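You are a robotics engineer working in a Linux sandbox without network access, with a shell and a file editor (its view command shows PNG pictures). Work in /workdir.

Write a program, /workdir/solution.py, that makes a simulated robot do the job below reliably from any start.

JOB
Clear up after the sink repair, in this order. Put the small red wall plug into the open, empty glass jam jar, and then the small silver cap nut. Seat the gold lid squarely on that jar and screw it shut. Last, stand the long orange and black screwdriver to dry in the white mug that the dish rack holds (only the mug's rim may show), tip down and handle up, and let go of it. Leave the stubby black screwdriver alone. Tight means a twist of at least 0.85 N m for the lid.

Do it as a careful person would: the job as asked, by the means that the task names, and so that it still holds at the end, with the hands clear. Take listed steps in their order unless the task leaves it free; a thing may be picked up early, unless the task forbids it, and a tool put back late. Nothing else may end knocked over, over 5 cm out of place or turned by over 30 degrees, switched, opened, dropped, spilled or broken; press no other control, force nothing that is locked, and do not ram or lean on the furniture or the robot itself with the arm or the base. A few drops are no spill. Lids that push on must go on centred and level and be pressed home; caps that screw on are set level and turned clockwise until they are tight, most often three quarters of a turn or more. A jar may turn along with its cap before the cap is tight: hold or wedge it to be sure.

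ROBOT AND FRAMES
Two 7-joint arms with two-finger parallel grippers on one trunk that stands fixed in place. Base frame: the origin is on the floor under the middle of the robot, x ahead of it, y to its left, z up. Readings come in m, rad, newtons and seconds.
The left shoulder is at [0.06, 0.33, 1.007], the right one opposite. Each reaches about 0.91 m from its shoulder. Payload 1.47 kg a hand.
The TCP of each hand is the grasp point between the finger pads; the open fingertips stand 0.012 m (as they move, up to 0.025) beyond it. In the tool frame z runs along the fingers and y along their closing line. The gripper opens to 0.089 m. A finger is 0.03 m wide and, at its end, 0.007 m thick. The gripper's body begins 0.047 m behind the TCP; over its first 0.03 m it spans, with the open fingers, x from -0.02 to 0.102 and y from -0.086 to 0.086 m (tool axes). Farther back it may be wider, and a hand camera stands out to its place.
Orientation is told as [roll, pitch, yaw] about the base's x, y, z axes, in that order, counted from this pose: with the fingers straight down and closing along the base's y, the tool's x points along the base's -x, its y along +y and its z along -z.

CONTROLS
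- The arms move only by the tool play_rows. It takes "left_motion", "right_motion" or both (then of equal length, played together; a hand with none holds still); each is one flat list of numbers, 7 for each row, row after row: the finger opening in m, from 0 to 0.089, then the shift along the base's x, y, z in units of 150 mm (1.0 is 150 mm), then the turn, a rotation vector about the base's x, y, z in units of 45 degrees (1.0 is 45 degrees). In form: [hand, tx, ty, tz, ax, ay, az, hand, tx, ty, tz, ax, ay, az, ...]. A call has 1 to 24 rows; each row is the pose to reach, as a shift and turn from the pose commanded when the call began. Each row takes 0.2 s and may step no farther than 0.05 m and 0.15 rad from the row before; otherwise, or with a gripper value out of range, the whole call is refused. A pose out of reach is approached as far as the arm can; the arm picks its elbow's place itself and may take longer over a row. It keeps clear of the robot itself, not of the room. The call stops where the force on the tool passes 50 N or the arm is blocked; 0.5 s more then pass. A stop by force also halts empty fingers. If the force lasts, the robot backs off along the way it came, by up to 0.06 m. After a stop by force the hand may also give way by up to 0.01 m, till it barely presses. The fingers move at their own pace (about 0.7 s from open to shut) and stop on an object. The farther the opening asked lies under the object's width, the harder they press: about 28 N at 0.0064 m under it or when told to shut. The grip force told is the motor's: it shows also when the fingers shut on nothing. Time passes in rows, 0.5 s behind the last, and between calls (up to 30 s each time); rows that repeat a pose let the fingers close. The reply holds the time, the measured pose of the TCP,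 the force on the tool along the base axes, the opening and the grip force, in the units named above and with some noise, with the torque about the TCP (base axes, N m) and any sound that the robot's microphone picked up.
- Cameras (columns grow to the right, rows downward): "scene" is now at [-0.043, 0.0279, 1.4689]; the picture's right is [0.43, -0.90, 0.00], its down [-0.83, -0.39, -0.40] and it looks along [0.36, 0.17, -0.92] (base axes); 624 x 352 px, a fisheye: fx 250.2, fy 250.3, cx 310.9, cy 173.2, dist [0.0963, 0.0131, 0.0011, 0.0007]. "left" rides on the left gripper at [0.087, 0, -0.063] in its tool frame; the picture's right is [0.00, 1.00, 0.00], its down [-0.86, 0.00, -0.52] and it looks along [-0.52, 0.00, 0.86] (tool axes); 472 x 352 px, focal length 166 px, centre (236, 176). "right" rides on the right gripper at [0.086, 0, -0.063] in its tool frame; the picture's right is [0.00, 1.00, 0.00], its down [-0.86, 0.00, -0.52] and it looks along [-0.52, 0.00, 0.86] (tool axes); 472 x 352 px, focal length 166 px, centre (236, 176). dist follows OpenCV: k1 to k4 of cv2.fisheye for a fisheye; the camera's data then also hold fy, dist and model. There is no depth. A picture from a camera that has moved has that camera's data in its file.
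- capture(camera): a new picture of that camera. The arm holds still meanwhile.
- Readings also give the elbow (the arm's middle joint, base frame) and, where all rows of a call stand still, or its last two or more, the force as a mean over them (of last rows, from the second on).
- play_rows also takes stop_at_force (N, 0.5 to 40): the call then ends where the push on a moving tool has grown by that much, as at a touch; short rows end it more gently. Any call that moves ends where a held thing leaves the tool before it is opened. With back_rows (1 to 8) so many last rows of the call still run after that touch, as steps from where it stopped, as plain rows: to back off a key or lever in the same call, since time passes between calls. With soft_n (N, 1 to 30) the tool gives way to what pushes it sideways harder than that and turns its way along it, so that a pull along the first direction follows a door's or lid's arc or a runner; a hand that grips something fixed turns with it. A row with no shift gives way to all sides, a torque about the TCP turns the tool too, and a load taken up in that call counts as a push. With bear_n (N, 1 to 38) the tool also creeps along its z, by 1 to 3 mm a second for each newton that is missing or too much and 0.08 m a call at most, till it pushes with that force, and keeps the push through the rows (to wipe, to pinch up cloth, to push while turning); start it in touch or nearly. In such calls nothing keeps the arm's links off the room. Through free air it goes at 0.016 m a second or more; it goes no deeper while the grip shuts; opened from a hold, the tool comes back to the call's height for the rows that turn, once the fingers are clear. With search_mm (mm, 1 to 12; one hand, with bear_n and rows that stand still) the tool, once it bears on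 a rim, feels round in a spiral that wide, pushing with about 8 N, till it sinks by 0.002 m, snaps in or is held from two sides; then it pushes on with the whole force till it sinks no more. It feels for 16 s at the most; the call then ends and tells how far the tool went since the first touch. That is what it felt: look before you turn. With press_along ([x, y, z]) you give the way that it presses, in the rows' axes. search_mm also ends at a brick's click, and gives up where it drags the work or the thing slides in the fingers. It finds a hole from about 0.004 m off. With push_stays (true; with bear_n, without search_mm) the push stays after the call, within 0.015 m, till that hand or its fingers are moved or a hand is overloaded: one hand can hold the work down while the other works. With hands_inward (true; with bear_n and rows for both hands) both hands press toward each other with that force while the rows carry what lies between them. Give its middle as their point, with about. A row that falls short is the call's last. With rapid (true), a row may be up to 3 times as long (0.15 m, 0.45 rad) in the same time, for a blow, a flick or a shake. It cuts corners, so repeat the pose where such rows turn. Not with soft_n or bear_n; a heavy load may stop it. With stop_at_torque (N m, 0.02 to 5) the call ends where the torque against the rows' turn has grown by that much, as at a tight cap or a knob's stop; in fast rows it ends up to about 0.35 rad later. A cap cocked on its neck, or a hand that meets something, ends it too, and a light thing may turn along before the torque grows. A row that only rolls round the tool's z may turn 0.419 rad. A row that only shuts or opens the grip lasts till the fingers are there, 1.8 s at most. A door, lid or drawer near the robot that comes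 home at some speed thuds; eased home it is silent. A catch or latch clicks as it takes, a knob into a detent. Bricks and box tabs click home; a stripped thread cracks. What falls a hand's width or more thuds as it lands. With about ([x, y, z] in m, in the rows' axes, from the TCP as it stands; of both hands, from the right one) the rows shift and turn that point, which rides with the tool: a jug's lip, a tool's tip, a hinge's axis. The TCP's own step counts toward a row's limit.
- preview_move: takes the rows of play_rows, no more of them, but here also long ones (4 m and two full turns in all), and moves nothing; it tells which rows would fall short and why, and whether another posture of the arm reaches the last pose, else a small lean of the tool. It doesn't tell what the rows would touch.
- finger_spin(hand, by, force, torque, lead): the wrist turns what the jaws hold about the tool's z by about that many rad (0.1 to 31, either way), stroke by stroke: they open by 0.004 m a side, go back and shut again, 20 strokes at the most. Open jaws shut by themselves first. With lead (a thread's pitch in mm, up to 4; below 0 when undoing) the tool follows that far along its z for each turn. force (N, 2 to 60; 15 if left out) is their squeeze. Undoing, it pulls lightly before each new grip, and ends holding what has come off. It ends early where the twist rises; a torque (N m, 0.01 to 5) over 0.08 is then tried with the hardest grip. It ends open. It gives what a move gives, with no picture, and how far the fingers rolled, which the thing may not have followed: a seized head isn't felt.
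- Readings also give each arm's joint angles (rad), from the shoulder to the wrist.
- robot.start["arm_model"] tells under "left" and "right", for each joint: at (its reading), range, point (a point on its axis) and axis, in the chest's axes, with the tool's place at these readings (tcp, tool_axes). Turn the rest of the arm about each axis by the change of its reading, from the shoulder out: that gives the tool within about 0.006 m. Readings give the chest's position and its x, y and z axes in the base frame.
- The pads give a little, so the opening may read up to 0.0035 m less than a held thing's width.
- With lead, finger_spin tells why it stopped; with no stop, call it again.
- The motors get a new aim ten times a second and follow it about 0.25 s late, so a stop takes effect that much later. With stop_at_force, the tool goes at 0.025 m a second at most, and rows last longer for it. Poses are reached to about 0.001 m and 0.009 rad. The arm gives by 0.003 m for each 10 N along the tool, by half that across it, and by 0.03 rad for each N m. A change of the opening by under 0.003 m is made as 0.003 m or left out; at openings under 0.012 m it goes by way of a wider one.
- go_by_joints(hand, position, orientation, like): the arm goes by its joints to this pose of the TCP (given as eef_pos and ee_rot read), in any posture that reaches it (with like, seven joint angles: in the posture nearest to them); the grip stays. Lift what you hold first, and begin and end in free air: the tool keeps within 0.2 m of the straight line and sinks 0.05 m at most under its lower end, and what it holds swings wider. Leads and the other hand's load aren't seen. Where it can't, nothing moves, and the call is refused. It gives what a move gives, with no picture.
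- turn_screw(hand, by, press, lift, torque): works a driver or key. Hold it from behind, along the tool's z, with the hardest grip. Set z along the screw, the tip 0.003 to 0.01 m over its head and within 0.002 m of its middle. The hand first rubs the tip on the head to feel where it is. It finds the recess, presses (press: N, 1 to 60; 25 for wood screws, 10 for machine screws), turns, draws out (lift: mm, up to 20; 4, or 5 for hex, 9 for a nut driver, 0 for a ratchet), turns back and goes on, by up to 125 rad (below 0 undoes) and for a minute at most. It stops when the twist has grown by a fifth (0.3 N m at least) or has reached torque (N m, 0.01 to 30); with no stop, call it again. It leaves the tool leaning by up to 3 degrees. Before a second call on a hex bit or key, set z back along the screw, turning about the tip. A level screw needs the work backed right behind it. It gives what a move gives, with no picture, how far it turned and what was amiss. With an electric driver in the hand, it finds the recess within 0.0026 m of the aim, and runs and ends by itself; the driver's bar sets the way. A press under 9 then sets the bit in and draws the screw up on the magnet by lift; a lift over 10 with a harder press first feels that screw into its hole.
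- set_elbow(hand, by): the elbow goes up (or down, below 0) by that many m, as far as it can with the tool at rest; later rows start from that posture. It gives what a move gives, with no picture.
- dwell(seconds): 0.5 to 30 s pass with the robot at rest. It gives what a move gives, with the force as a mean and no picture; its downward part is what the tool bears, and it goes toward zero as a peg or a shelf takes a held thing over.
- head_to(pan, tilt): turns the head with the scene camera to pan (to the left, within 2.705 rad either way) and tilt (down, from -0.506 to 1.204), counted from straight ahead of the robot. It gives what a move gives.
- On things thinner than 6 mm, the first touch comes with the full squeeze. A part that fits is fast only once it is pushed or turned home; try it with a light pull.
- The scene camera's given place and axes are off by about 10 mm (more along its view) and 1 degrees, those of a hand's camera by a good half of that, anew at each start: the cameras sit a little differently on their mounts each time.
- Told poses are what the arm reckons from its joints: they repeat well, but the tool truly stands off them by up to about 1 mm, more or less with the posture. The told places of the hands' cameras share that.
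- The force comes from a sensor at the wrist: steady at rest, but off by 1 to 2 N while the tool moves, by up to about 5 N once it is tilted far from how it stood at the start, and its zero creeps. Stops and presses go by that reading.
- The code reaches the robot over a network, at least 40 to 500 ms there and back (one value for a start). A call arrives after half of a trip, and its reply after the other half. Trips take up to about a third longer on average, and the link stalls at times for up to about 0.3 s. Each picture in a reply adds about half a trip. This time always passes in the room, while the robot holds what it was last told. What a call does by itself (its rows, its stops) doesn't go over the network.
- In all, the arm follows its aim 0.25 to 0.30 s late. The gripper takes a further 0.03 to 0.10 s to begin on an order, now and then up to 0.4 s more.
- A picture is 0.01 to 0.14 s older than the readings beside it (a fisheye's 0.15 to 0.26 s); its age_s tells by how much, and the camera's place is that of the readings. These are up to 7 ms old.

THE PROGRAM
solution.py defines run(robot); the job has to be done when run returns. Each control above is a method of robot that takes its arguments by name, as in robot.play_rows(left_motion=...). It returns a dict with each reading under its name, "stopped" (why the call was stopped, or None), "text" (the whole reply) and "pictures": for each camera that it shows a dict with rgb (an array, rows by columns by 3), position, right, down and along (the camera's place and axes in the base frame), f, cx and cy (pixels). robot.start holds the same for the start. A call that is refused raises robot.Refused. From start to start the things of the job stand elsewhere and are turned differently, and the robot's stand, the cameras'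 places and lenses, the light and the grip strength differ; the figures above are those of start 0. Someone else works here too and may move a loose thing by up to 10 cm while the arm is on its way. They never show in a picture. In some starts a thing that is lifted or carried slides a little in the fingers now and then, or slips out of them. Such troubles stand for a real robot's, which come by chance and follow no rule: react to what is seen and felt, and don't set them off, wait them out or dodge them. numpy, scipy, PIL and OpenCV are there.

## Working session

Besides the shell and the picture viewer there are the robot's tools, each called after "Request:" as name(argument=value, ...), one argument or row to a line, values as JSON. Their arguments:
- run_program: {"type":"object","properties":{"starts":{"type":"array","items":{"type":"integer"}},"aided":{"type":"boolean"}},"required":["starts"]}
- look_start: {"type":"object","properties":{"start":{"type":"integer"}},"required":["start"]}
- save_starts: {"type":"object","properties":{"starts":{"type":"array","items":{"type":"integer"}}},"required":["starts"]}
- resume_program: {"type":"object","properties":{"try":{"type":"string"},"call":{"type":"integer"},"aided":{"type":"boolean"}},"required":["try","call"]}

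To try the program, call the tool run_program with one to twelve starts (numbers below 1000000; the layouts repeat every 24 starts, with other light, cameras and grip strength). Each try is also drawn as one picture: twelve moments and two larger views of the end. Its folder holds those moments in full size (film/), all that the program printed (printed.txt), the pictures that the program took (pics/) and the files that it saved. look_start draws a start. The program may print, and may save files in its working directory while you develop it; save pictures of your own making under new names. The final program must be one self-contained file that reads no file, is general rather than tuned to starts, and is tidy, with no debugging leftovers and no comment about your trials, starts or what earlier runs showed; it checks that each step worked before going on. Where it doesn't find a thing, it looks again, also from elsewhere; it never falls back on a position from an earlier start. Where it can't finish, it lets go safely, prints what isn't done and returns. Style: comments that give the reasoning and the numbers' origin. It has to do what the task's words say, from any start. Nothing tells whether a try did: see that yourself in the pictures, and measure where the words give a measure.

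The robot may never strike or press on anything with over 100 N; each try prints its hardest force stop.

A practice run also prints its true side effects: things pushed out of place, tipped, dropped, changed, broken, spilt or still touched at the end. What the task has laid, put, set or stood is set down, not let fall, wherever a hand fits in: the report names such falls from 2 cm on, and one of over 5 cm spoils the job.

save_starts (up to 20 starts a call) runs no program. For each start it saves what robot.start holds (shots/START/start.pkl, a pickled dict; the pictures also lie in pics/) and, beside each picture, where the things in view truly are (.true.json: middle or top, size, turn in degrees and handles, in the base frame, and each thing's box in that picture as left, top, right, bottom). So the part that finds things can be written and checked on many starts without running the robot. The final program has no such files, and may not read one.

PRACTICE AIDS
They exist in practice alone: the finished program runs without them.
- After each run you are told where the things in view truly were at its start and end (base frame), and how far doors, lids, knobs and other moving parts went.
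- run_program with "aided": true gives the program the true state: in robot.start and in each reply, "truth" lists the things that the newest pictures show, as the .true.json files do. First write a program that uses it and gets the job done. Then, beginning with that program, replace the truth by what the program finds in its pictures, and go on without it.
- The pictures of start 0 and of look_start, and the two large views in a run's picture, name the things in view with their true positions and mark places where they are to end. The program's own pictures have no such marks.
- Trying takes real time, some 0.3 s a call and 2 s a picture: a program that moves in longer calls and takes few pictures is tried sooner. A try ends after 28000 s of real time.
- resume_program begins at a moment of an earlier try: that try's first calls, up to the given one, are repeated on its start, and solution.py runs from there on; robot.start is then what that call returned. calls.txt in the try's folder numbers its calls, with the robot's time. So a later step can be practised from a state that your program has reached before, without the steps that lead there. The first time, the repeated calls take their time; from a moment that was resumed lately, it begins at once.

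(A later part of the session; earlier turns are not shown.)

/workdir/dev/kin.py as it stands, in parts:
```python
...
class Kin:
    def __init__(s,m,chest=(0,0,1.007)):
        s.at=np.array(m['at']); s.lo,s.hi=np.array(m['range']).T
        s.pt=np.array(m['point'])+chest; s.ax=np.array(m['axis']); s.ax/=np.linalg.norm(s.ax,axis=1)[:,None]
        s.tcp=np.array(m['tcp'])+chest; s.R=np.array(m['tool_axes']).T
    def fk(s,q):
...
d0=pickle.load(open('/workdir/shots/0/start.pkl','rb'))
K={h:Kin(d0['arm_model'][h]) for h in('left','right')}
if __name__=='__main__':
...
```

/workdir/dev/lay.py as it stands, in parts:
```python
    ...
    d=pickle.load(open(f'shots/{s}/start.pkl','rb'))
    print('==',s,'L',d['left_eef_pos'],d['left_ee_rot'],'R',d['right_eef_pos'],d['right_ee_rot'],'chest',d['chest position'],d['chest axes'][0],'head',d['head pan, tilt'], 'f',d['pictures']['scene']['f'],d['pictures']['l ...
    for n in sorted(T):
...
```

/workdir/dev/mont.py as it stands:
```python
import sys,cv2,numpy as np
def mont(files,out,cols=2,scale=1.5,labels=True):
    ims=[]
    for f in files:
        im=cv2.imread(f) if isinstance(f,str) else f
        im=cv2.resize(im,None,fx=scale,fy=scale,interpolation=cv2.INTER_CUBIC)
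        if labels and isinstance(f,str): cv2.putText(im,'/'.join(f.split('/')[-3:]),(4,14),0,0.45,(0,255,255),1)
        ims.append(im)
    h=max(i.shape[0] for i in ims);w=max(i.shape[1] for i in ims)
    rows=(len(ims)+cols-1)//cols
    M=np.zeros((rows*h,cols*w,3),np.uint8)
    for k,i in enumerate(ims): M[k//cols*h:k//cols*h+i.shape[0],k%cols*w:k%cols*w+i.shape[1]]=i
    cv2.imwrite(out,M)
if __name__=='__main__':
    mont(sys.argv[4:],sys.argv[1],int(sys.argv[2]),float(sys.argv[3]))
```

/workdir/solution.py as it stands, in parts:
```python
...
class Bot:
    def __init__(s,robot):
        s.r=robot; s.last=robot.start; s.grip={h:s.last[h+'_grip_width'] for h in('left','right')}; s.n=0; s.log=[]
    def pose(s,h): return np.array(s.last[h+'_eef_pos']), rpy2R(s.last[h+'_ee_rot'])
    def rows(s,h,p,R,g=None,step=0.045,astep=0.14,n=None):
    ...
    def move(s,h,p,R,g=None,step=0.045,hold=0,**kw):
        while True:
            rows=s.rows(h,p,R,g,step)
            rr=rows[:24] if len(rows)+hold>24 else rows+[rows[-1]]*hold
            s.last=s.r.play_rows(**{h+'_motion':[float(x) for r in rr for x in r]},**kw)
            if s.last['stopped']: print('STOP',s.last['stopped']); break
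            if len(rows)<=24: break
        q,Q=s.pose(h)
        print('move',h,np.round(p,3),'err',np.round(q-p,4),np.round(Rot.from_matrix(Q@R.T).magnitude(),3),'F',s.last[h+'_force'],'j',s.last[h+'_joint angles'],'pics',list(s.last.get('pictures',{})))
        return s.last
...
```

```bash
cd /workdir; cat > dev/lib1.py <<'E'
import numpy as np, cv2, pickle, time
from scipy.spatial.transform import Rotation as Rot
np.set_printoptions(precision=4,suppress=True,linewidth=200)
R0=np.diag([-1.,1.,-1.]); UP=np.array([0,0,1.])
def rpy2R(r): return Rot.from_euler('xyz',r).as_matrix()@R0
def R2rpy(R): return Rot.from_matrix(R@R0).as_euler('xyz')
def rot(ax,a): return Rot.from_rotvec(np.eye(3)['xyz'.index(ax)]*a).as_matrix()
def T(yaw=0,pitch=0,roll=0): return rot('z',yaw)@rot('y',-pitch)@rot('x',roll)@R0
FLIP=rot('z',np.pi)
def tip(w): return 0.012+np.sqrt(0.055**2-(w/2-0.009)**2)-0.042
class Kin:
    def __init__(s,m,chest):
        s.at=np.array(m['at']); s.lo,s.hi=np.array(m['range']).T
        s.pt=np.array(m['point'])+chest; s.ax=np.array(m['axis']); s.ax/=np.linalg.norm(s.ax,axis=1)[:,None]
        s.tcp=np.array(m['tcp'])+chest; s.R=np.array(m['tool_axes']).T
    def fk(s,q):
        R=np.eye(3);t=np.zeros(3);P=[];A=[]
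        Rs=Rot.from_rotvec(s.ax*(np.array(q)-s.at)[:,None]).as_matrix()
        for i in range(7):
            P.append(R@s.pt[i]+t);A.append(R@s.ax[i])
            t=t+R@(s.pt[i]-Rs[i]@s.pt[i]);R=R@Rs[i]
        return R@s.tcp+t,R@s.R,np.array(P),np.array(A)
    def ik(s,p,R,q0,it=60,m=0.08):
        q=np.array(q0,float); free=[0,1,3,4,5,6]
        for _ in range(it):
            pp,RR,P,A=s.fk(q)
            e=np.r_[p-pp,0.3*Rot.from_matrix(R@RR.T).as_rotvec()]
            if np.linalg.norm(e)<3e-4:
                q=np.where(np.abs(q)>np.pi,(q+np.pi)%(2*np.pi)-np.pi,q)
                return q if np.all(q>s.lo+m) and np.all(q<s.hi-m) else None
            J=np.r_[np.cross(A,pp-P).T,0.3*A.T][:,free]
            d=J.T@np.linalg.solve(J@J.T+1e-4*np.eye(6),e)
            q[free]+=d*min(1,0.4/np.abs(d).max())
        return None
    def solve(s,p,R,q3s=(0,-0.4,0.4,-0.8)):
        for q3 in q3s:
            for q5 in(0,-1.5,1.5,2.8,-2.8):
                for q7 in (-2,2):
                    q=s.ik(np.array(p),R,[0.6,0,q3,1.7,q5,1.4,q7])
                    if q is not None and q[5]>0.1 and q[3]>0.45: return q
class Bot:
    def __init__(s,robot):
        s.r=robot; s.last=robot.start; s.grip={h:s.last[h+'_grip_width'] for h in('left','right')}; s.log=[]
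        s.K={h:Kin(robot.start['arm_model'][h],np.array([0,0,1.007])) for h in s.grip}
        s.cmd={h:s.pose(h) for h in s.grip}; s.T={}; s.note(s.last)
    def note(s,r):
        for t in r.get('truth',[]) or []: s.T[t['name']]=t
    def pose(s,h): return np.array(s.last[h+'_eef_pos']), rpy2R(s.last[h+'_ee_rot'])
    def show(s,tag,h,p,R):
        q,Q=s.pose(h); L=s.last
        extra=[l for l in L['text'].split('\n') if not l.startswith(('left_','right_','chest','head pan','time','left joints','right joints'))]
        print(f"[{L['time']}] {tag} {h}",q,'err',(q-p)*1000,np.round(Rot.from_matrix(Q@R.T).as_rotvec(),3),'F',L[h+'_force'],'M',L[h+'_moment'],'w',L[h+'_grip_width'],L[h+'_finger_force'],'j',L[h+'_joint angles'],extra)
    def move(s,h,p=None,R=None,g=None,step=0.04,astep=0.14,hold=0,**kw):
        p0,Q=s.cmd[h]; p=p0 if p is None else np.array(p,float); R=Q if R is None else R
        d=p-p0; rv=Rot.from_matrix(R@Q.T).as_rotvec()
        if g is not None: s.grip[h]=g
        n=max(1,int(np.ceil(max(np.linalg.norm(d)/step,np.linalg.norm(rv)/astep))))
        rows=[[min(0.089,s.grip[h]),*(d*k/n/0.15),*(rv*k/n/(np.pi/4))] for k in range(1,n+1)]
        rows+=[rows[-1]]*hold
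        s.last=s.r.play_rows(**{h+'_motion':[float(x) for r in rows for x in r]},**kw)
        s.cmd[h]=s.pose(h) if s.last['stopped'] or 'bear_n' in kw or 'soft_n' in kw else (p,R)
        s.show('move',h,p,R); return s.last
    def by(s,h,d,**kw): return s.move(h,s.cmd[h][0]+d,**kw)
    def go(s,h,p,R,**kw):
        q=s.K[h].solve(p,R,**kw); print('   like',q)
        s.last=s.r.go_by_joints(hand=h,position=[float(x) for x in p],orientation=[float(x) for x in R2rpy(R)],like=[float(x) for x in q])
        s.cmd[h]=s.pose(h) if s.last['stopped'] else (np.array(p,float),R)
        s.show('go',h,p,R); return s.last
    def cap(s,c,tag=''):
        r=s.r.capture(camera=c); s.note(r)
        s.log.append((tag,c,r)); return r['pictures'][c]
    def tr(s,*names):
        for n in names: print('   TRUE',{k:v for k,v in s.T[n].items() if k not in('box','size')})
    def save(s): pickle.dump(s.log,open('log.pkl','wb'))
E
cat dev/lib1.py > solution.py; cat >> solution.py <<'E'
def run(robot):
    b=Bot(robot); h='right'; top=0.93
    robot.head_to(pan=0.0,tilt=0.75)
    b.go('left',[0.3,0.4,1.2],R0)
    jar=np.array(b.T['empty jam jar']['centre'])
    for name,w in(('wall plug',0.009),('cap nut',0.017)):
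        t=b.T[name]; c=np.array(t['centre']); yaw=np.radians(t['yaw'])
        if name=='wall plug': yaw+=np.pi/2
        else: yaw+=0
        R=T(yaw)
        b.go(h,[c[0],c[1],1.06],R); b.move(h,g=w+0.02); b.cap(h)
        b.move(h,[c[0],c[1],top+0.025+0.01],hold=1)
        b.move(h,[c[0],c[1],top+0.025-0.005],step=0.002,stop_at_force=4)
        b.by(h,UP*0.002)
        b.move(h,g=0); b.cap(h)
        b.move(h,[c[0],c[1],1.09]); b.cap(h); b.tr(name)
        b.go(h,[jar[0],jar[1],1.09],T(0)); b.cap(h); b.tr(name)
        b.move(h,[jar[0],jar[1],1.055],hold=1)
        b.move(h,[jar[0],jar[1],0.975],step=0.004,stop_at_force=3); b.cap(h); b.cap('scene'); b.tr(name,'empty jam jar')
        b.by(h,UP*0.005)
        b.move(h,g=w+0.004,hold=3); b.cap(h); b.tr(name,'empty jam jar')
        b.move(h,[jar[0],jar[1],1.09]); b.cap(h); b.tr(name,'empty jam jar')
    b.save()
E
```

```text
(no output)
```

Request:
run_program(
  starts=[0],
  aided=true,
)

```text
start 0: the program ran to its end; ended at 53 s after 44 calls; force stops 0; side effects: none; picture: runs/005_start0/film.png
truly, at the start (base frame, m): wall plug middle [0.426, 0.092, 0.935], turned -113.0 degrees; empty jam jar middle [0.394, -0.103, 0.979], turned -117.0 degrees; cap nut middle [0.554, -0.064, 0.938], turned -40.0 degrees; cross screwdriver middle [0.47, 0.19, 0.945], turned 0.0 degrees; lid middle [0.47, 0.01, 0.937], turned 0.0 degrees; stubby screwdriver middle [0.44, -0.26, 0.946], turned 0.0 degrees; mug middle [0.737, 0.214, 1.005], turned 100.0 degrees
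truly, at the end (base frame, m): wall plug middle [0.396, -0.127, 0.938], turned 10.0 degrees; empty jam jar middle [0.394, -0.104, 0.979], turned -116.0 degrees; cap nut middle [0.394, -0.103, 0.942], turned 8.0 degrees; cross screwdriver middle [0.47, 0.19, 0.945], turned 0.0 degrees; lid middle [0.47, 0.01, 0.937], turned 0.0 degrees; stubby screwdriver middle [0.44, -0.26, 0.946], turned 0.0 degrees; dip bowl middle [0.655, -0.255, 0.96], turned 0.0 degrees; round table mat middle [0.675, -0.265, 0.931], turned 0.0 degrees; steel bowl middle [0.79, 0.03, 1.008], turned 0.0 degrees; frying pan middle [0.56, -0.05, 0.703], turned 60.0 degrees
903] err [-0.3  0.1  0.3] [0. 0. 0.] F [-0.4, -0.2, 0.0] M [0.04, -0.06, -0.01] w 0.0192 27.8 j [0.499, 0.314, -0.009, 1.286, 0.005, 1.543, -1.953] []
   TRUE {'name': 'cap nut', 'centre': [0.553, -0.064, 1.072], 'yaw': -40.0, 'tilt': 0, 'foot_top_z': [1.064, 1.08]}
   like [ 0.5969 -0.2506  0.      1.95   -0.      1.4421 -2.5446]
[44.4] go right [ 0.3937 -0.1031  1.0896] err [-0.3 -0.1 -0.4] [0.    0.003 0.   ] F [0.0, 0.0, -0.3] M [0.01, 0.0, -0.01] w 0.0192 27.9 j [0.593, -0.25, 0.002, 1.95, 0.002, 1.443, -2.546] []
   TRUE {'name': 'cap nut', 'centre': [0.393, -0.104, 1.072], 'yaw': 0.0, 'tilt': 0, 'foot_top_z': [1.064, 1.08]}
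[45.7] move right [ 0.3938 -0.1035  1.0543] err [-0.2 -0.5 -0.7] [ 0.     0.003 -0.002] F [-0.2, 0.3, -0.2] M [-0.04, -0.01, -0.01] w 0.0192 27.4 j [0.592, -0.255, 0.003, 2.056, 0.002, 1.344, -2.546] []
[48.9] move right [ 0.3945 -0.103   1.0125] err [ 0.5  0.  37.5] [ 0.     0.002 -0.002] F [-0.2, 0.5, 0.0] M [-0.02, 0.0, 0.0] w 0.0192 27.7 j [0.592, -0.243, 0.003, 2.164, 0.002, 1.223, -2.546] ["stopped in row 13 (right hand): the force on the tool changed by as much as was asked; the commanded pose now lies on the row's line, as far along as the tool got"]
   TRUE {'name': 'cap nut', 'centre': [0.394, -0.103, 0.994], 'yaw': 0.0, 'tilt': 0, 'foot_top_z': [0.986, 1.003]}
   TRUE {'name': 'empty jam jar', 'centre': [0.394, -0.103, 0.979], 'yaw': -117.0, 'tilt': 0, 'foot_top_z': [0.93, 1.028]}
[50.1] move right [ 0.3939 -0.1034  1.0177] err [-0.6 -0.4  0.2] [ 0.     0.001 -0.   ] F [0.1, 0.1, -0.1] M [-0.01, 0.02, 0.0] w 0.0192 27.7 j [0.592, -0.248, 0.003, 2.152, 0.002, 1.239, -2.546] []
[51.6] move right [ 0.394  -0.1032  1.0176] err [-0.5 -0.2  0.1] [ 0.     0.001 -0.   ] F [-0.2, 0.6, -0.3] M [0.0, -0.03, 0.0] w 0.0204 0.0 j [0.592, -0.246, 0.003, 2.152, 0.002, 1.239, -2.545] []
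   TRUE {'name': 'cap nut', 'centre': [0.395, -0.102, 0.942], 'yaw': 8.0, 'tilt': 0, 'foot_top_z': [0.934, 0.95]}
   TRUE {'name': 'empty jam jar', 'centre': [0.394, -0.103, 0.979], 'yaw': -117.0, 'tilt': 0, 'foot_top_z': [0.93, 1.028]}
[52.9] move right [ 0.3936 -0.1031  1.0898] err [-0.4 -0.1 -0.2] [0. 0. 0.] F [0.0, -0.1, -0.4] M [0.02, 0.0, -0.01] w 0.0207 0.0 j [0.592, -0.251, 0.005, 1.951, 0.002, 1.443, -2.545] []
   TRUE {'name': 'cap nut', 'centre': [0.394, -0.103, 0.942], 'yaw': 8.0, 'tilt': 0, 'foot_top_z': [0.934, 0.95]}
   TRUE {'name': 'empty jam jar', 'centre': [0.394, -0.104, 0.979], 'yaw': -116.0, 'tilt': 0, 'foot_top_z': [0.93, 1.028]}
```

```bash
cd /workdir; cat $(ls -d runs/* | tail -1)/printed.txt
```

```text
   like [-0.2836 -0.6356  0.      1.9145  0.      1.8627  2.8579]
[8.3] go left [0.3002 0.4    1.2003] err [0.2 0.  0.3] [-0.004 -0.002 -0.004] F [-0.3, 0.5, 0.0] M [-0.08, -0.04, 0.0] w 0.0888 0.1 j [-0.332, -0.635, 0.023, 1.913, 0.017, 1.864, 2.831] []
   like [ 0.8562  0.286   0.      1.4117 -0.0001  1.4437 -1.8838]
[9.9] go right [0.4261 0.0923 1.0597] err [ 0.1  0.3 -0.3] [-0.002  0.001 -0.001] F [0.0, -0.1, -0.1] M [0.03, 0.0, 0.01] w 0.0888 0.1 j [0.82, 0.288, 0.045, 1.408, -0.014, 1.445, -1.874] []
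[11.2] move right [0.4258 0.0924 1.0598] err [-0.2  0.4 -0.2] [-0.001 -0.002 -0.001] F [-0.2, -0.3, -0.2] M [0.05, -0.02, 0.0] w 0.0288 0.0 j [0.82, 0.286, 0.047, 1.412, -0.014, 1.443, -1.873] []
[12.9] move right [0.426  0.0914 0.9652] err [ 0.  -0.6  0.2] [-0.001 -0.002 -0.002] F [0.0, 0.0, -0.2] M [0.0, 0.01, 0.01] w 0.0288 0.0 j [0.805, 0.298, 0.061, 1.667, -0.021, 1.178, -1.869] []
[15.3] move right [0.426  0.0917 0.9544] err [ 0.  -0.3  4.4] [ 0.     0.    -0.002] F [0.0, 0.1, 0.5] M [0.03, 0.01, 0.0] w 0.0288 0.1 j [0.801, 0.305, 0.063, 1.688, -0.021, 1.15, -1.869] ["stopped in row 8 (right hand): the force on the tool changed by as much as was asked; the commanded pose now lies on the row's line, as far along as the tool got"]
[16.1] move right [0.4259 0.0915 0.9568] err [-0.1 -0.2  0.4] [-0.001 -0.002  0.   ] F [0.1, -0.1, -0.1] M [0.01, 0.01, 0.0] w 0.0288 0.1 j [0.801, 0.302, 0.063, 1.684, -0.021, 1.154, -1.868] []
[17.4] move right [0.4259 0.0915 0.9568] err [-0.1 -0.2  0.4] [-0.001 -0.002  0.   ] F [0.1, 0.0, 0.0] M [0.0, 0.02, 0.0] w 0.0081 27.8 j [0.801, 0.302, 0.063, 1.684, -0.021, 1.154, -1.868] []
[19.2] move right [0.4257 0.0918 1.09  ] err [-0.3 -0.2  0. ] [ 0.001 -0.003  0.002] F [0.1, 0.2, 0.0] M [-0.02, 0.02, 0.0] w 0.0081 28.0 j [0.789, 0.302, 0.087, 1.304, -0.026, 1.534, -1.868] []
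   TRUE {'name': 'wall plug', 'centre': [0.426, 0.091, 1.068], 'yaw': -113.0, 'tilt': 3, 'foot_top_z': [1.062, 1.074]}
   like [ 0.5969 -0.2506  0.      1.95   -0.      1.4421 -2.5446]
[21.8] go right [ 0.3944 -0.1023  1.0897] err [ 0.4  0.7 -0.3] [-0.     0.002  0.002] F [-0.2, -0.2, -0.2] M [0.03, -0.02, 0.0] w 0.0081 27.8 j [0.609, -0.246, -0.01, 1.946, -0.002, 1.443, -2.543] []
   TRUE {'name': 'wall plug', 'centre': [0.394, -0.103, 1.067], 'yaw': -90.0, 'tilt': 3, 'foot_top_z': [1.062, 1.073]}
[23.0] move right [ 0.3941 -0.1022  1.0546] err [ 0.1  0.8 -0.4] [0.    0.002 0.   ] F [0.0, -0.3, -0.3] M [0.05, 0.01, 0.01] w 0.0081 27.9 j [0.609, -0.251, -0.01, 2.053, -0.002, 1.344, -2.543] []
[26.5] move right [ 0.394  -0.1025  1.0051] err [ 0.   0.5 30.1] [0.    0.002 0.   ] F [-0.5, -0.7, 0.4] M [0.03, -0.01, 0.01] w 0.0081 28.5 j [0.607, -0.239, -0.009, 2.182, -0.002, 1.203, -2.543] ["stopped in row 14 (right hand): the force on the tool changed by as much as was asked; the commanded pose now lies on the row's line, as far along as the tool got"]
   TRUE {'name': 'wall plug', 'centre': [0.394, -0.103, 0.983], 'yaw': -90.0, 'tilt': 3, 'foot_top_z': [0.977, 0.989]}
   TRUE {'name': 'empty jam jar', 'centre': [0.394, -0.103, 0.979], 'yaw': -117.0, 'tilt': 0, 'foot_top_z': [0.93, 1.028]}
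[28.5] move right [ 0.3941 -0.1027  1.0106] err [ 0.1 -0.2  0.5] [0. 0. 0.] F [0.2, 0.0, -0.5] M [0.02, 0.03, 0.01] w 0.0081 28.2 j [0.607, -0.243, -0.009, 2.168, -0.002, 1.216, -2.543] []
[30.4] move right [ 0.3943 -0.1034  1.0106] err [ 0.3 -0.9  0.5] [-0.002 -0.     0.   ] F [-0.2, 0.4, 0.0] M [0.02, -0.02, 0.01] w 0.0129 0.1 j [0.607, -0.244, -0.01, 2.169, -0.002, 1.218, -2.545] []
   TRUE {'name': 'wall plug', 'centre': [0.396, -0.111, 0.938], 'yaw': 2.0, 'tilt': 90, 'foot_top_z': [0.933, 0.943]}
   TRUE {'name': 'empty jam jar', 'centre': [0.394, -0.103, 0.979], 'yaw': -117.0, 'tilt': 0, 'foot_top_z': [0.93, 1.028]}
[31.7] move right [ 0.394  -0.1039  1.0899] err [ 0.  -0.9 -0.1] [ 0.    -0.002  0.002] F [0.3, 0.3, -0.4] M [-0.03, 0.05, 0.0] w 0.0129 0.0 j [0.606, -0.251, -0.009, 1.951, -0.002, 1.442, -2.546] []
   TRUE {'name': 'wall plug', 'centre': [0.396, -0.111, 0.938], 'yaw': -1.0, 'tilt': 90, 'foot_top_z': [0.933, 0.943]}
   TRUE {'name': 'empty jam jar', 'centre': [0.394, -0.103, 0.979], 'yaw': -117.0, 'tilt': 0, 'foot_top_z': [0.93, 1.028]}
   like [ 0.4938  0.2958  0.      1.3981 -0.0001  1.4475 -1.9495]
[33.4] go right [ 0.5542 -0.0636  1.0604] err [0.2 0.4 0.4] [0.001 0.002 0.002] F [-0.2, -0.3, -0.2] M [0.05, -0.03, 0.0] w 0.0129 0.1 j [0.529, 0.298, -0.044, 1.393, 0.016, 1.452, -1.96] []
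[34.7] move right [ 0.5541 -0.0639  1.06  ] err [0.1 0.1 0. ] [0.001 0.002 0.002] F [0.0, 0.2, 0.0] M [-0.03, 0.0, 0.0] w 0.0369 0.2 j [0.529, 0.297, -0.044, 1.398, 0.016, 1.449, -1.96] []
[36.3] move right [ 0.554  -0.0642  0.9649] err [ 0.  -0.2 -0.1] [0.001 0.002 0.002] F [-0.2, -0.2, 0.0] M [0.04, -0.02, 0.01] w 0.0369 0.1 j [0.518, 0.307, -0.03, 1.653, 0.012, 1.182, -1.958] []
[38.5] move right [ 0.5543 -0.0641  0.954 ] err [ 0.3 -0.1  4. ] [0.001 0.002 0.002] F [-0.1, 0.0, 0.4] M [0.01, 0.0, 0.0] w 0.0369 0.1 j [0.517, 0.316, -0.028, 1.674, 0.012, 1.152, -1.958] ["stopped in row 8 (right hand): the force on the tool changed by as much as was asked; the commanded pose now lies on the row's line, as far along as the tool got"]
[39.4] move right [ 0.5541 -0.0641  0.9561] err [-0.2  0.   0.1] [0. 0. 0.] F [-0.4, -0.2, -0.2] M [0.04, -0.04, -0.01] w 0.0369 0.0 j [0.517, 0.314, -0.026, 1.67, 0.01, 1.157, -1.958] []
[40.7] move right [ 0.5541 -0.0641  0.9559] err [-0.2  0.  -0.1] [0. 0. 0.] F [-0.2, 0.0, -0.2] M [0.01, -0.03, 0.0] w 0.0192 27.7 j [0.517, 0.314, -0.026, 1.67, 0.01, 1.157, -1.958] []
[42.5] move right [ 0.5537 -0.0639  1.0903] err [-0.3  0.1  0.3] [0. 0. 0.] F [-0.4, -0.2, 0.0] M [0.04, -0.06, -0.01] w 0.0192 27.8 j [0.499, 0.314, -0.009, 1.286, 0.005, 1.543, -1.953] []
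   TRUE {'name': 'cap nut', 'centre': [0.553, -0.064, 1.072], 'yaw': -40.0, 'tilt': 0, 'foot_top_z': [1.064, 1.08]}
   like [ 0.5969 -0.2506  0.      1.95   -0.      1.4421 -2.5446]
[44.4] go right [ 0.3937 -0.1031  1.0896] err [-0.3 -0.1 -0.4] [0.    0.003 0.   ] F [0.0, 0.0, -0.3] M [0.01, 0.0, -0.01] w 0.0192 27.9 j [0.593, -0.25, 0.002, 1.95, 0.002, 1.443, -2.546] []
   TRUE {'name': 'cap nut', 'centre': [0.393, -0.104, 1.072], 'yaw': 0.0, 'tilt': 0, 'foot_top_z': [1.064, 1.08]}
[45.7] move right [ 0.3938 -0.1035  1.0543] err [-0.2 -0.5 -0.7] [ 0.     0.003 -0.002] F [-0.2, 0.3, -0.2] M [-0.04, -0.01, -0.01] w 0.0192 27.4 j [0.592, -0.255, 0.003, 2.056, 0.002, 1.344, -2.546] []
[48.9] move right [ 0.3945 -0.103   1.0125] err [ 0.5  0.  37.5] [ 0.     0.002 -0.002] F [-0.2, 0.5, 0.0] M [-0.02, 0.0, 0.0] w 0.0192 27.7 j [0.592, -0.243, 0.003, 2.164, 0.002, 1.223, -2.546] ["stopped in row 13 (right hand): the force on the tool changed by as much as was asked; the commanded pose now lies on the row's line, as far along as the tool got"]
   TRUE {'name': 'cap nut', 'centre': [0.394, -0.103, 0.994], 'yaw': 0.0, 'tilt': 0, 'foot_top_z': [0.986, 1.003]}
   TRUE {'name': 'empty jam jar', 'centre': [0.394, -0.103, 0.979], 'yaw': -117.0, 'tilt': 0, 'foot_top_z': [0.93, 1.028]}
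[50.1] move right [ 0.3939 -0.1034  1.0177] err [-0.6 -0.4  0.2] [ 0.     0.001 -0.   ] F [0.1, 0.1, -0.1] M [-0.01, 0.02, 0.0] w 0.0192 27.7 j [0.592, -0.248, 0.003, 2.152, 0.002, 1.239, -2.546] []
[51.6] move right [ 0.394  -0.1032  1.0176] err [-0.5 -0.2  0.1] [ 0.     0.001 -0.   ] F [-0.2, 0.6, -0.3] M [0.0, -0.03, 0.0] w 0.0204 0.0 j [0.592, -0.246, 0.003, 2.152, 0.002, 1.239, -2.545] []
   TRUE {'name': 'cap nut', 'centre': [0.395, -0.102, 0.942], 'yaw': 8.0, 'tilt': 0, 'foot_top_z': [0.934, 0.95]}
   TRUE {'name': 'empty jam jar', 'centre': [0.394, -0.103, 0.979], 'yaw': -117.0, 'tilt': 0, 'foot_top_z': [0.93, 1.028]}
[52.9] move right [ 0.3936 -0.1031  1.0898] err [-0.4 -0.1 -0.2] [0. 0. 0.] F [0.0, -0.1, -0.4] M [0.02, 0.0, -0.01] w 0.0207 0.0 j [0.592, -0.251, 0.005, 1.951, 0.002, 1.443, -2.545] []
   TRUE {'name': 'cap nut', 'centre': [0.394, -0.103, 0.942], 'yaw': 8.0, 'tilt': 0, 'foot_top_z': [0.934, 0.95]}
   TRUE {'name': 'empty jam jar', 'centre': [0.394, -0.104, 0.979], 'yaw': -116.0, 'tilt': 0, 'foot_top_z': [0.93, 1.028]}
```

```bash
cd /workdir; cat dev/lib1.py > solution.py; cat >> solution.py <<'E'
def run(robot):
    b=Bot(robot); h='right'; top=0.93
    b.grip['right']=0.02
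    jar=np.array([0.394,-0.1035,0.98]); c=np.array([0.47,0.01,0.9])
    b.go(h,[c[0],c[1],1.08],R0); b.move(h,g=0.085); b.cap(h)
    b.move(h,[c[0],c[1],top+tip(0.065)+0.002],hold=1); b.cap(h)
    b.move(h,g=0); b.cap(h); b.tr('lid')
    b.move(h,[c[0],c[1],1.1]); b.cap(h); b.tr('lid')
    psi=-0.9
    Rl=T(psi+np.pi-2*np.pi)   # camera away from the holder
    b.go(h,[jar[0]+0.04,jar[1]-0.06,1.14],Rl); b.cap(h); b.tr('lid')
    R=T(psi,np.pi/2-0.05)@FLIP; z=R[:,2]
    b.go('left',jar-0.09*z+UP*0.1,R)
    b.move('left',jar-0.075*z,hold=1); b.cap('left')
    b.move('left',jar-0.004*z,step=0.02,hold=1); b.cap('left'); b.cap('scene')
    b.move('left',g=0); b.cap('left'); b.cap(h); b.tr('empty jam jar')
    b.move(h,[jar[0],jar[1],1.12],hold=1); b.cap(h); b.cap('left')
    b.move(h,[jar[0],jar[1],1.06],hold=1); b.cap(h); b.cap('left'); b.cap('scene'); b.tr('lid','empty jam jar')
    b.move(h,[jar[0],jar[1],1.025],step=0.003,stop_at_force=5); b.cap(h); b.cap('left'); b.tr('lid','empty jam jar')
    b.save()
E
```

```text
(no output)
```

Request:
resume_program(
  try="005_start0",
  call=44,
  aided=true,
)

```text
start 0: the program ran to its end; ended at 85 s after 30 calls; force stops 0; side effects: jam jar is still touched; jam jar/cap is still touched; picture: runs/006_start0/film.png
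truly, at the start (base frame, m): wall plug middle [0.426, 0.092, 0.935], turned -113.0 degrees; empty jam jar middle [0.394, -0.103, 0.979], turned -117.0 degrees; cap nut middle [0.554, -0.064, 0.938], turned -40.0 degrees; cross screwdriver middle [0.47, 0.19, 0.945], turned 0.0 degrees; lid middle [0.47, 0.01, 0.937], turned 0.0 degrees; stubby screwdriver middle [0.44, -0.26, 0.946], turned 0.0 degrees; mug middle [0.737, 0.214, 1.005], turned 100.0 degrees
truly, at the end (base frame, m): wall plug middle [0.396, -0.127, 0.938], turned 10.0 degrees; empty jam jar middle [0.394, -0.104, 0.979], turned -116.0 degrees; cap nut middle [0.394, -0.104, 0.942], turned 8.0 degrees; cross screwdriver middle [0.47, 0.19, 0.945], turned 0.0 degrees; lid middle [0.394, -0.104, 1.025], turned 129.0 degrees; stubby screwdriver middle [0.44, -0.26, 0.946], turned 0.0 degrees; dip bowl middle [0.655, -0.255, 0.96], turned 0.0 degrees; round table mat middle [0.675, -0.265, 0.931], turned 0.0 degrees; frying pan middle [0.56, -0.05, 0.703], turned 60.0 degrees; steel bowl middle [0.79, 0.03, 1.008], turned 0.0 degrees; dish rack middle [0.782, 0.127, 1.025], turned 0.0 degrees; nylon skimmer middle [0.835, -0.166, 1.091], turned -74.0 degrees
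   TRUE {'name': 'lid', 'centre': [0.434, -0.164, 1.126], 'yaw': 129.0, 'tilt': 0, 'foot_top_z': [1.118, 1.133]}
   like [ 1.3069 -0.6403 -0.4     2.7037 -2.9572  0.5086  2.7487]
[71.6] go left [ 0.3382 -0.0332  1.0849] err [ 0.075  -0.1113  0.4019] [-0.004 -0.    -0.001] F [-1.4, 0.5, 1.0] M [0.11, 0.17, 0.03] w 0.0888 0.0 j [1.339, -0.649, -0.433, 2.707, -2.948, 0.517, 2.721] []
[73.2] move left [ 0.3457 -0.0443  0.9954] err [-1.7375  0.5239 11.6516] [0.008 0.003 0.006] F [-1.0, 0.7, 0.3] M [0.03, 0.12, -0.03] w 0.0888 0.0 j [2.082, -0.986, -1.328, 2.813, -3.054, 0.894, 2.142] ['left hand out of reach, approached as far as the arm can: row 3 (row 3: joint 5 at its end (1 is at the shoulder); short by 0.012 m and 0.0 rad)']
[75.9] move left [ 0.3894 -0.0997  0.9933] err [-2.1167  0.6706 13.1001] [0.006 0.002 0.008] F [-1.2, 0.9, 0.9] M [0.1, 0.17, -0.04] w 0.0888 0.0 j [2.379, -0.946, -1.508, 2.576, -3.067, 0.906, 2.15] []
[77.9] move left [ 0.3899 -0.0997  0.9927] err [-1.6167  0.6706 12.5001] [0.006 0.009 0.008] F [-1.1, 0.8, 0.7] M [0.07, 0.12, -0.05] w 0.0753 27.3 j [2.379, -0.948, -1.508, 2.576, -3.061, 0.902, 2.152] []
   TRUE {'name': 'empty jam jar', 'centre': [0.393, -0.104, 0.979], 'yaw': -116.0, 'tilt': 0, 'foot_top_z': [0.93, 1.028]}
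[79.5] move right [ 0.3934 -0.1036  1.1198] err [-0.6 -0.1 -0.2] [ 0.002 -0.002  0.001] F [-0.2, 0.1, -0.3] M [0.0, -0.02, -0.01] w 0.0639 27.8 j [0.45, -0.244, 0.124, 1.857, 0.031, 1.524, 1.466] []
[81.1] move right [ 0.3941 -0.1038  1.0595] err [ 0.1 -0.3 -0.5] [ 0.002 -0.002  0.001] F [-0.2, -0.4, -0.3] M [0.07, -0.02, 0.0] w 0.0639 27.5 j [0.445, -0.264, 0.131, 2.047, 0.035, 1.351, 1.463] []
   TRUE {'name': 'lid', 'centre': [0.394, -0.104, 1.045], 'yaw': 129.0, 'tilt': 0, 'foot_top_z': [1.038, 1.053]}
   TRUE {'name': 'empty jam jar', 'centre': [0.394, -0.104, 0.979], 'yaw': -116.0, 'tilt': 0, 'foot_top_z': [0.93, 1.028]}
[84.2] move right [ 0.3939 -0.1039  1.0394] err [-0.1 -0.4 14.4] [ 0.003 -0.001  0.001] F [-0.2, -0.2, 0.2] M [0.03, 0.02, 0.0] w 0.0639 27.6 j [0.443, -0.262, 0.134, 2.101, 0.037, 1.297, 1.463] ["stopped in row 10 (right hand): the force on the tool changed by as much as was asked; the commanded pose now lies on the row's line, as far along as the tool got"]
   TRUE {'name': 'lid', 'centre': [0.394, -0.104, 1.025], 'yaw': 129.0, 'tilt': 0, 'foot_top_z': [1.018, 1.033]}
   TRUE {'name': 'empty jam jar', 'centre': [0.394, -0.104, 0.979], 'yaw': -116.0, 'tilt': 0, 'foot_top_z': [0.93, 1.028]}
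```

```bash
cd /workdir; D=runs/006_start0; head -12 $D/printed.txt; tail -32 $D/calls.txt | tr '\n' ';'; P=$D/pics; python3 dev/mont.py /tmp/a.png 4 1 $(ls $P/*.png | tail -18)
```

```text
   like [ 0.6923  0.1934  0.      1.4794  0.      1.4685 -2.449 ]
[54.6] go right [0.47   0.0102 1.0796] err [ 0.   0.2 -0.4] [-0.002  0.004  0.   ] F [0.3, 0.2, -0.3] M [-0.02, 0.05, 0.0] w 0.0207 0.0 j [0.634, 0.199, 0.068, 1.473, -0.01, 1.475, -2.44] []
[56.1] move right [0.4701 0.0103 1.0796] err [ 0.1  0.3 -0.4] [ 0.     0.004 -0.002] F [0.0, 0.0, -0.2] M [0.0, 0.01, 0.0] w 0.0849 0.1 j [0.634, 0.197, 0.068, 1.475, -0.01, 1.471, -2.44] []
[58.1] move right [0.47   0.0101 0.9515] err [ 0.      0.1    -0.2268] [ 0.     0.004 -0.002] F [-0.1, -0.3, -0.2] M [0.04, -0.01, 0.0] w 0.0849 0.0 j [0.616, 0.223, 0.084, 1.808, -0.017, 1.114, -2.435] []
[60.1] move right [0.4701 0.0102 0.952 ] err [0.1    0.2    0.2732] [ 0.     0.004 -0.002] F [-0.2, -0.3, -0.3] M [0.04, -0.02, -0.01] w 0.0639 28.2 j [0.616, 0.223, 0.082, 1.808, -0.017, 1.114, -2.435] []
   TRUE {'name': 'lid', 'centre': [0.47, 0.01, 0.938], 'yaw': 0.0, 'tilt': 0, 'foot_top_z': [0.93, 0.945]}
[61.9] move right [0.4696 0.0102 1.1   ] err [-0.4  0.2  0. ] [0.    0.004 0.   ] F [0.4, -0.2, 0.0] M [0.03, 0.07, 0.0] w 0.0639 28.2 j [0.602, 0.208, 0.105, 1.403, -0.019, 1.534, -2.435] []
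   TRUE {'name': 'lid', 'centre': [0.47, 0.01, 1.086], 'yaw': 0.0, 'tilt': 0, 'foot_top_z': [1.078, 1.094]}
   like [ 0.419  -0.2044  0.      1.7613 -0.0004  1.585   1.3194]
[67.2] go right [ 0.434  -0.1636  1.14  ] err [ 0.  -0.1  0. ] [ 0.002 -0.002  0.001] F [-0.3, 0.1, -0.3] M [0.0, -0.03, -0.01] w 0.0639 28.2 j [0.394, -0.208, 0.021, 1.765, 0.005, 1.581, 1.314] []
   TRUE {'name': 'lid', 'centre': [0.434, -0.164, 1.126], 'yaw': 129.0, 'tilt': 0, 'foot_top_z': [1.118, 1.133]}
   like [ 1.3069 -0.6403 -0.4     2.7037 -2.9572  0.5086  2.7487]
43 52.9 s play_rows;44 53.0 s capture;45 54.6 s go_by_joints;46 56.1 s play_rows;47 56.2 s capture;48 58.1 s play_rows;49 58.2 s capture;50 60.1 s play_rows;51 60.2 s capture;52 61.9 s play_rows;53 62.0 s capture;54 67.2 s go_by_joints;55 67.3 s capture;56 71.6 s go_by_joints;57 73.2 s play_rows;58 73.3 s capture;59 75.9 s play_rows;60 76.0 s capture;61 76.2 s capture;62 77.9 s play_rows;63 78.0 s capture;64 78.1 s capture;65 79.5 s play_rows;66 79.6 s capture;67 79.8 s capture;68 81.1 s play_rows;69 81.2 s capture;70 81.5 s capture;71 81.6 s capture;72 84.2 s play_rows;73 84.4 s capture;74 84.5 s capture;
```

View /tmp/a.png

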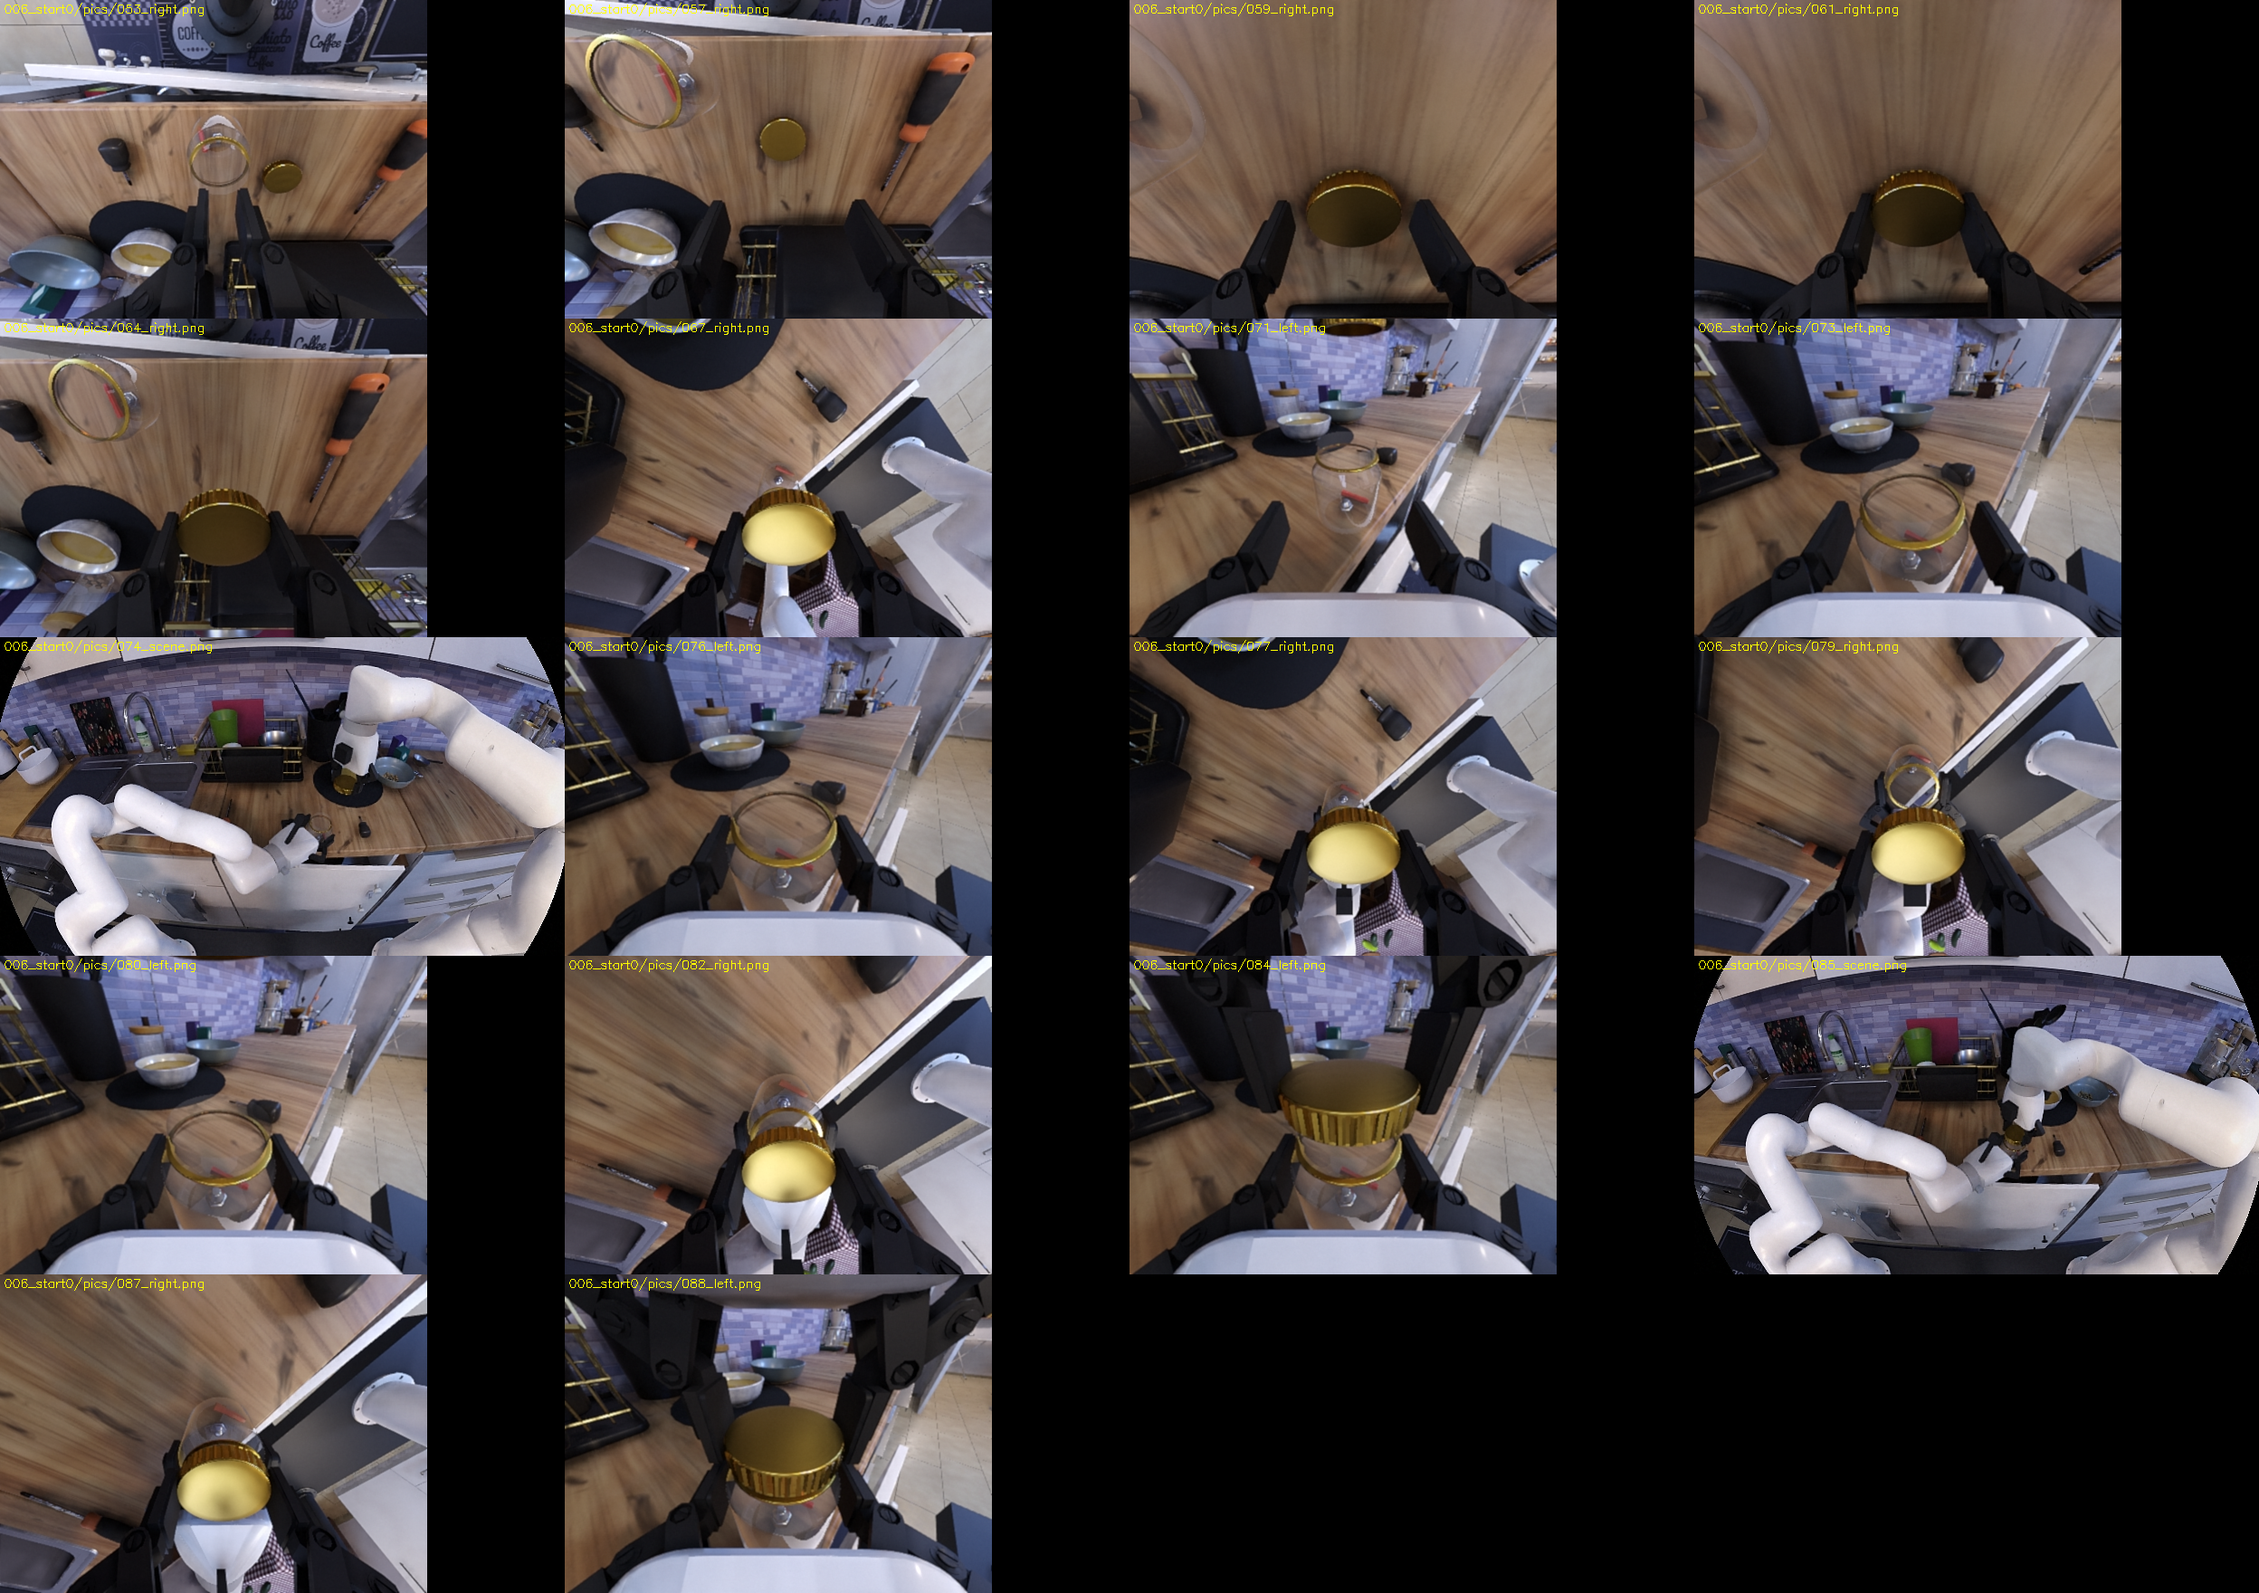

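```bash
cd /workdir; cat dev/lib1.py > solution.py; cat >> solution.py <<'E'
def run(robot):
    b=Bot(robot); h='right'; top=0.93
    b.grip['right']=0; b.grip['left']=0
    b.move(h,hold=3,bear_n=8); b.cap('left'); b.tr('lid','empty jam jar')
    psi=-0.9-np.pi
    for k in range(7):
        for a in ((-0.4,-0.8) if k==0 else (0,-0.8)):
            r=b.move(h,R=T(psi+a),astep=0.1,bear_n=8,stop_at_torque=0.95); print('   left',r['left_force'],r['left_moment'],r['left_ee_rot']); b.cap('left'); b.tr('lid','empty jam jar')
            if r['stopped']: break
        if r['stopped']: break
        b.move(h,g=0.08); b.move(h,R=T(psi+0.8),astep=0.35); b.move(h,g=0)
    b.move(h,g=0.085); b.by(h,UP*0.1); b.cap('left');b.tr('lid','empty jam jar')
    b.move('left',g=0.089); b.by('left',-0.08*b.cmd['left'][1][:,2]); b.cap('left');b.tr('lid','empty jam jar')
    b.save()
E
```

```text
(no output)
```

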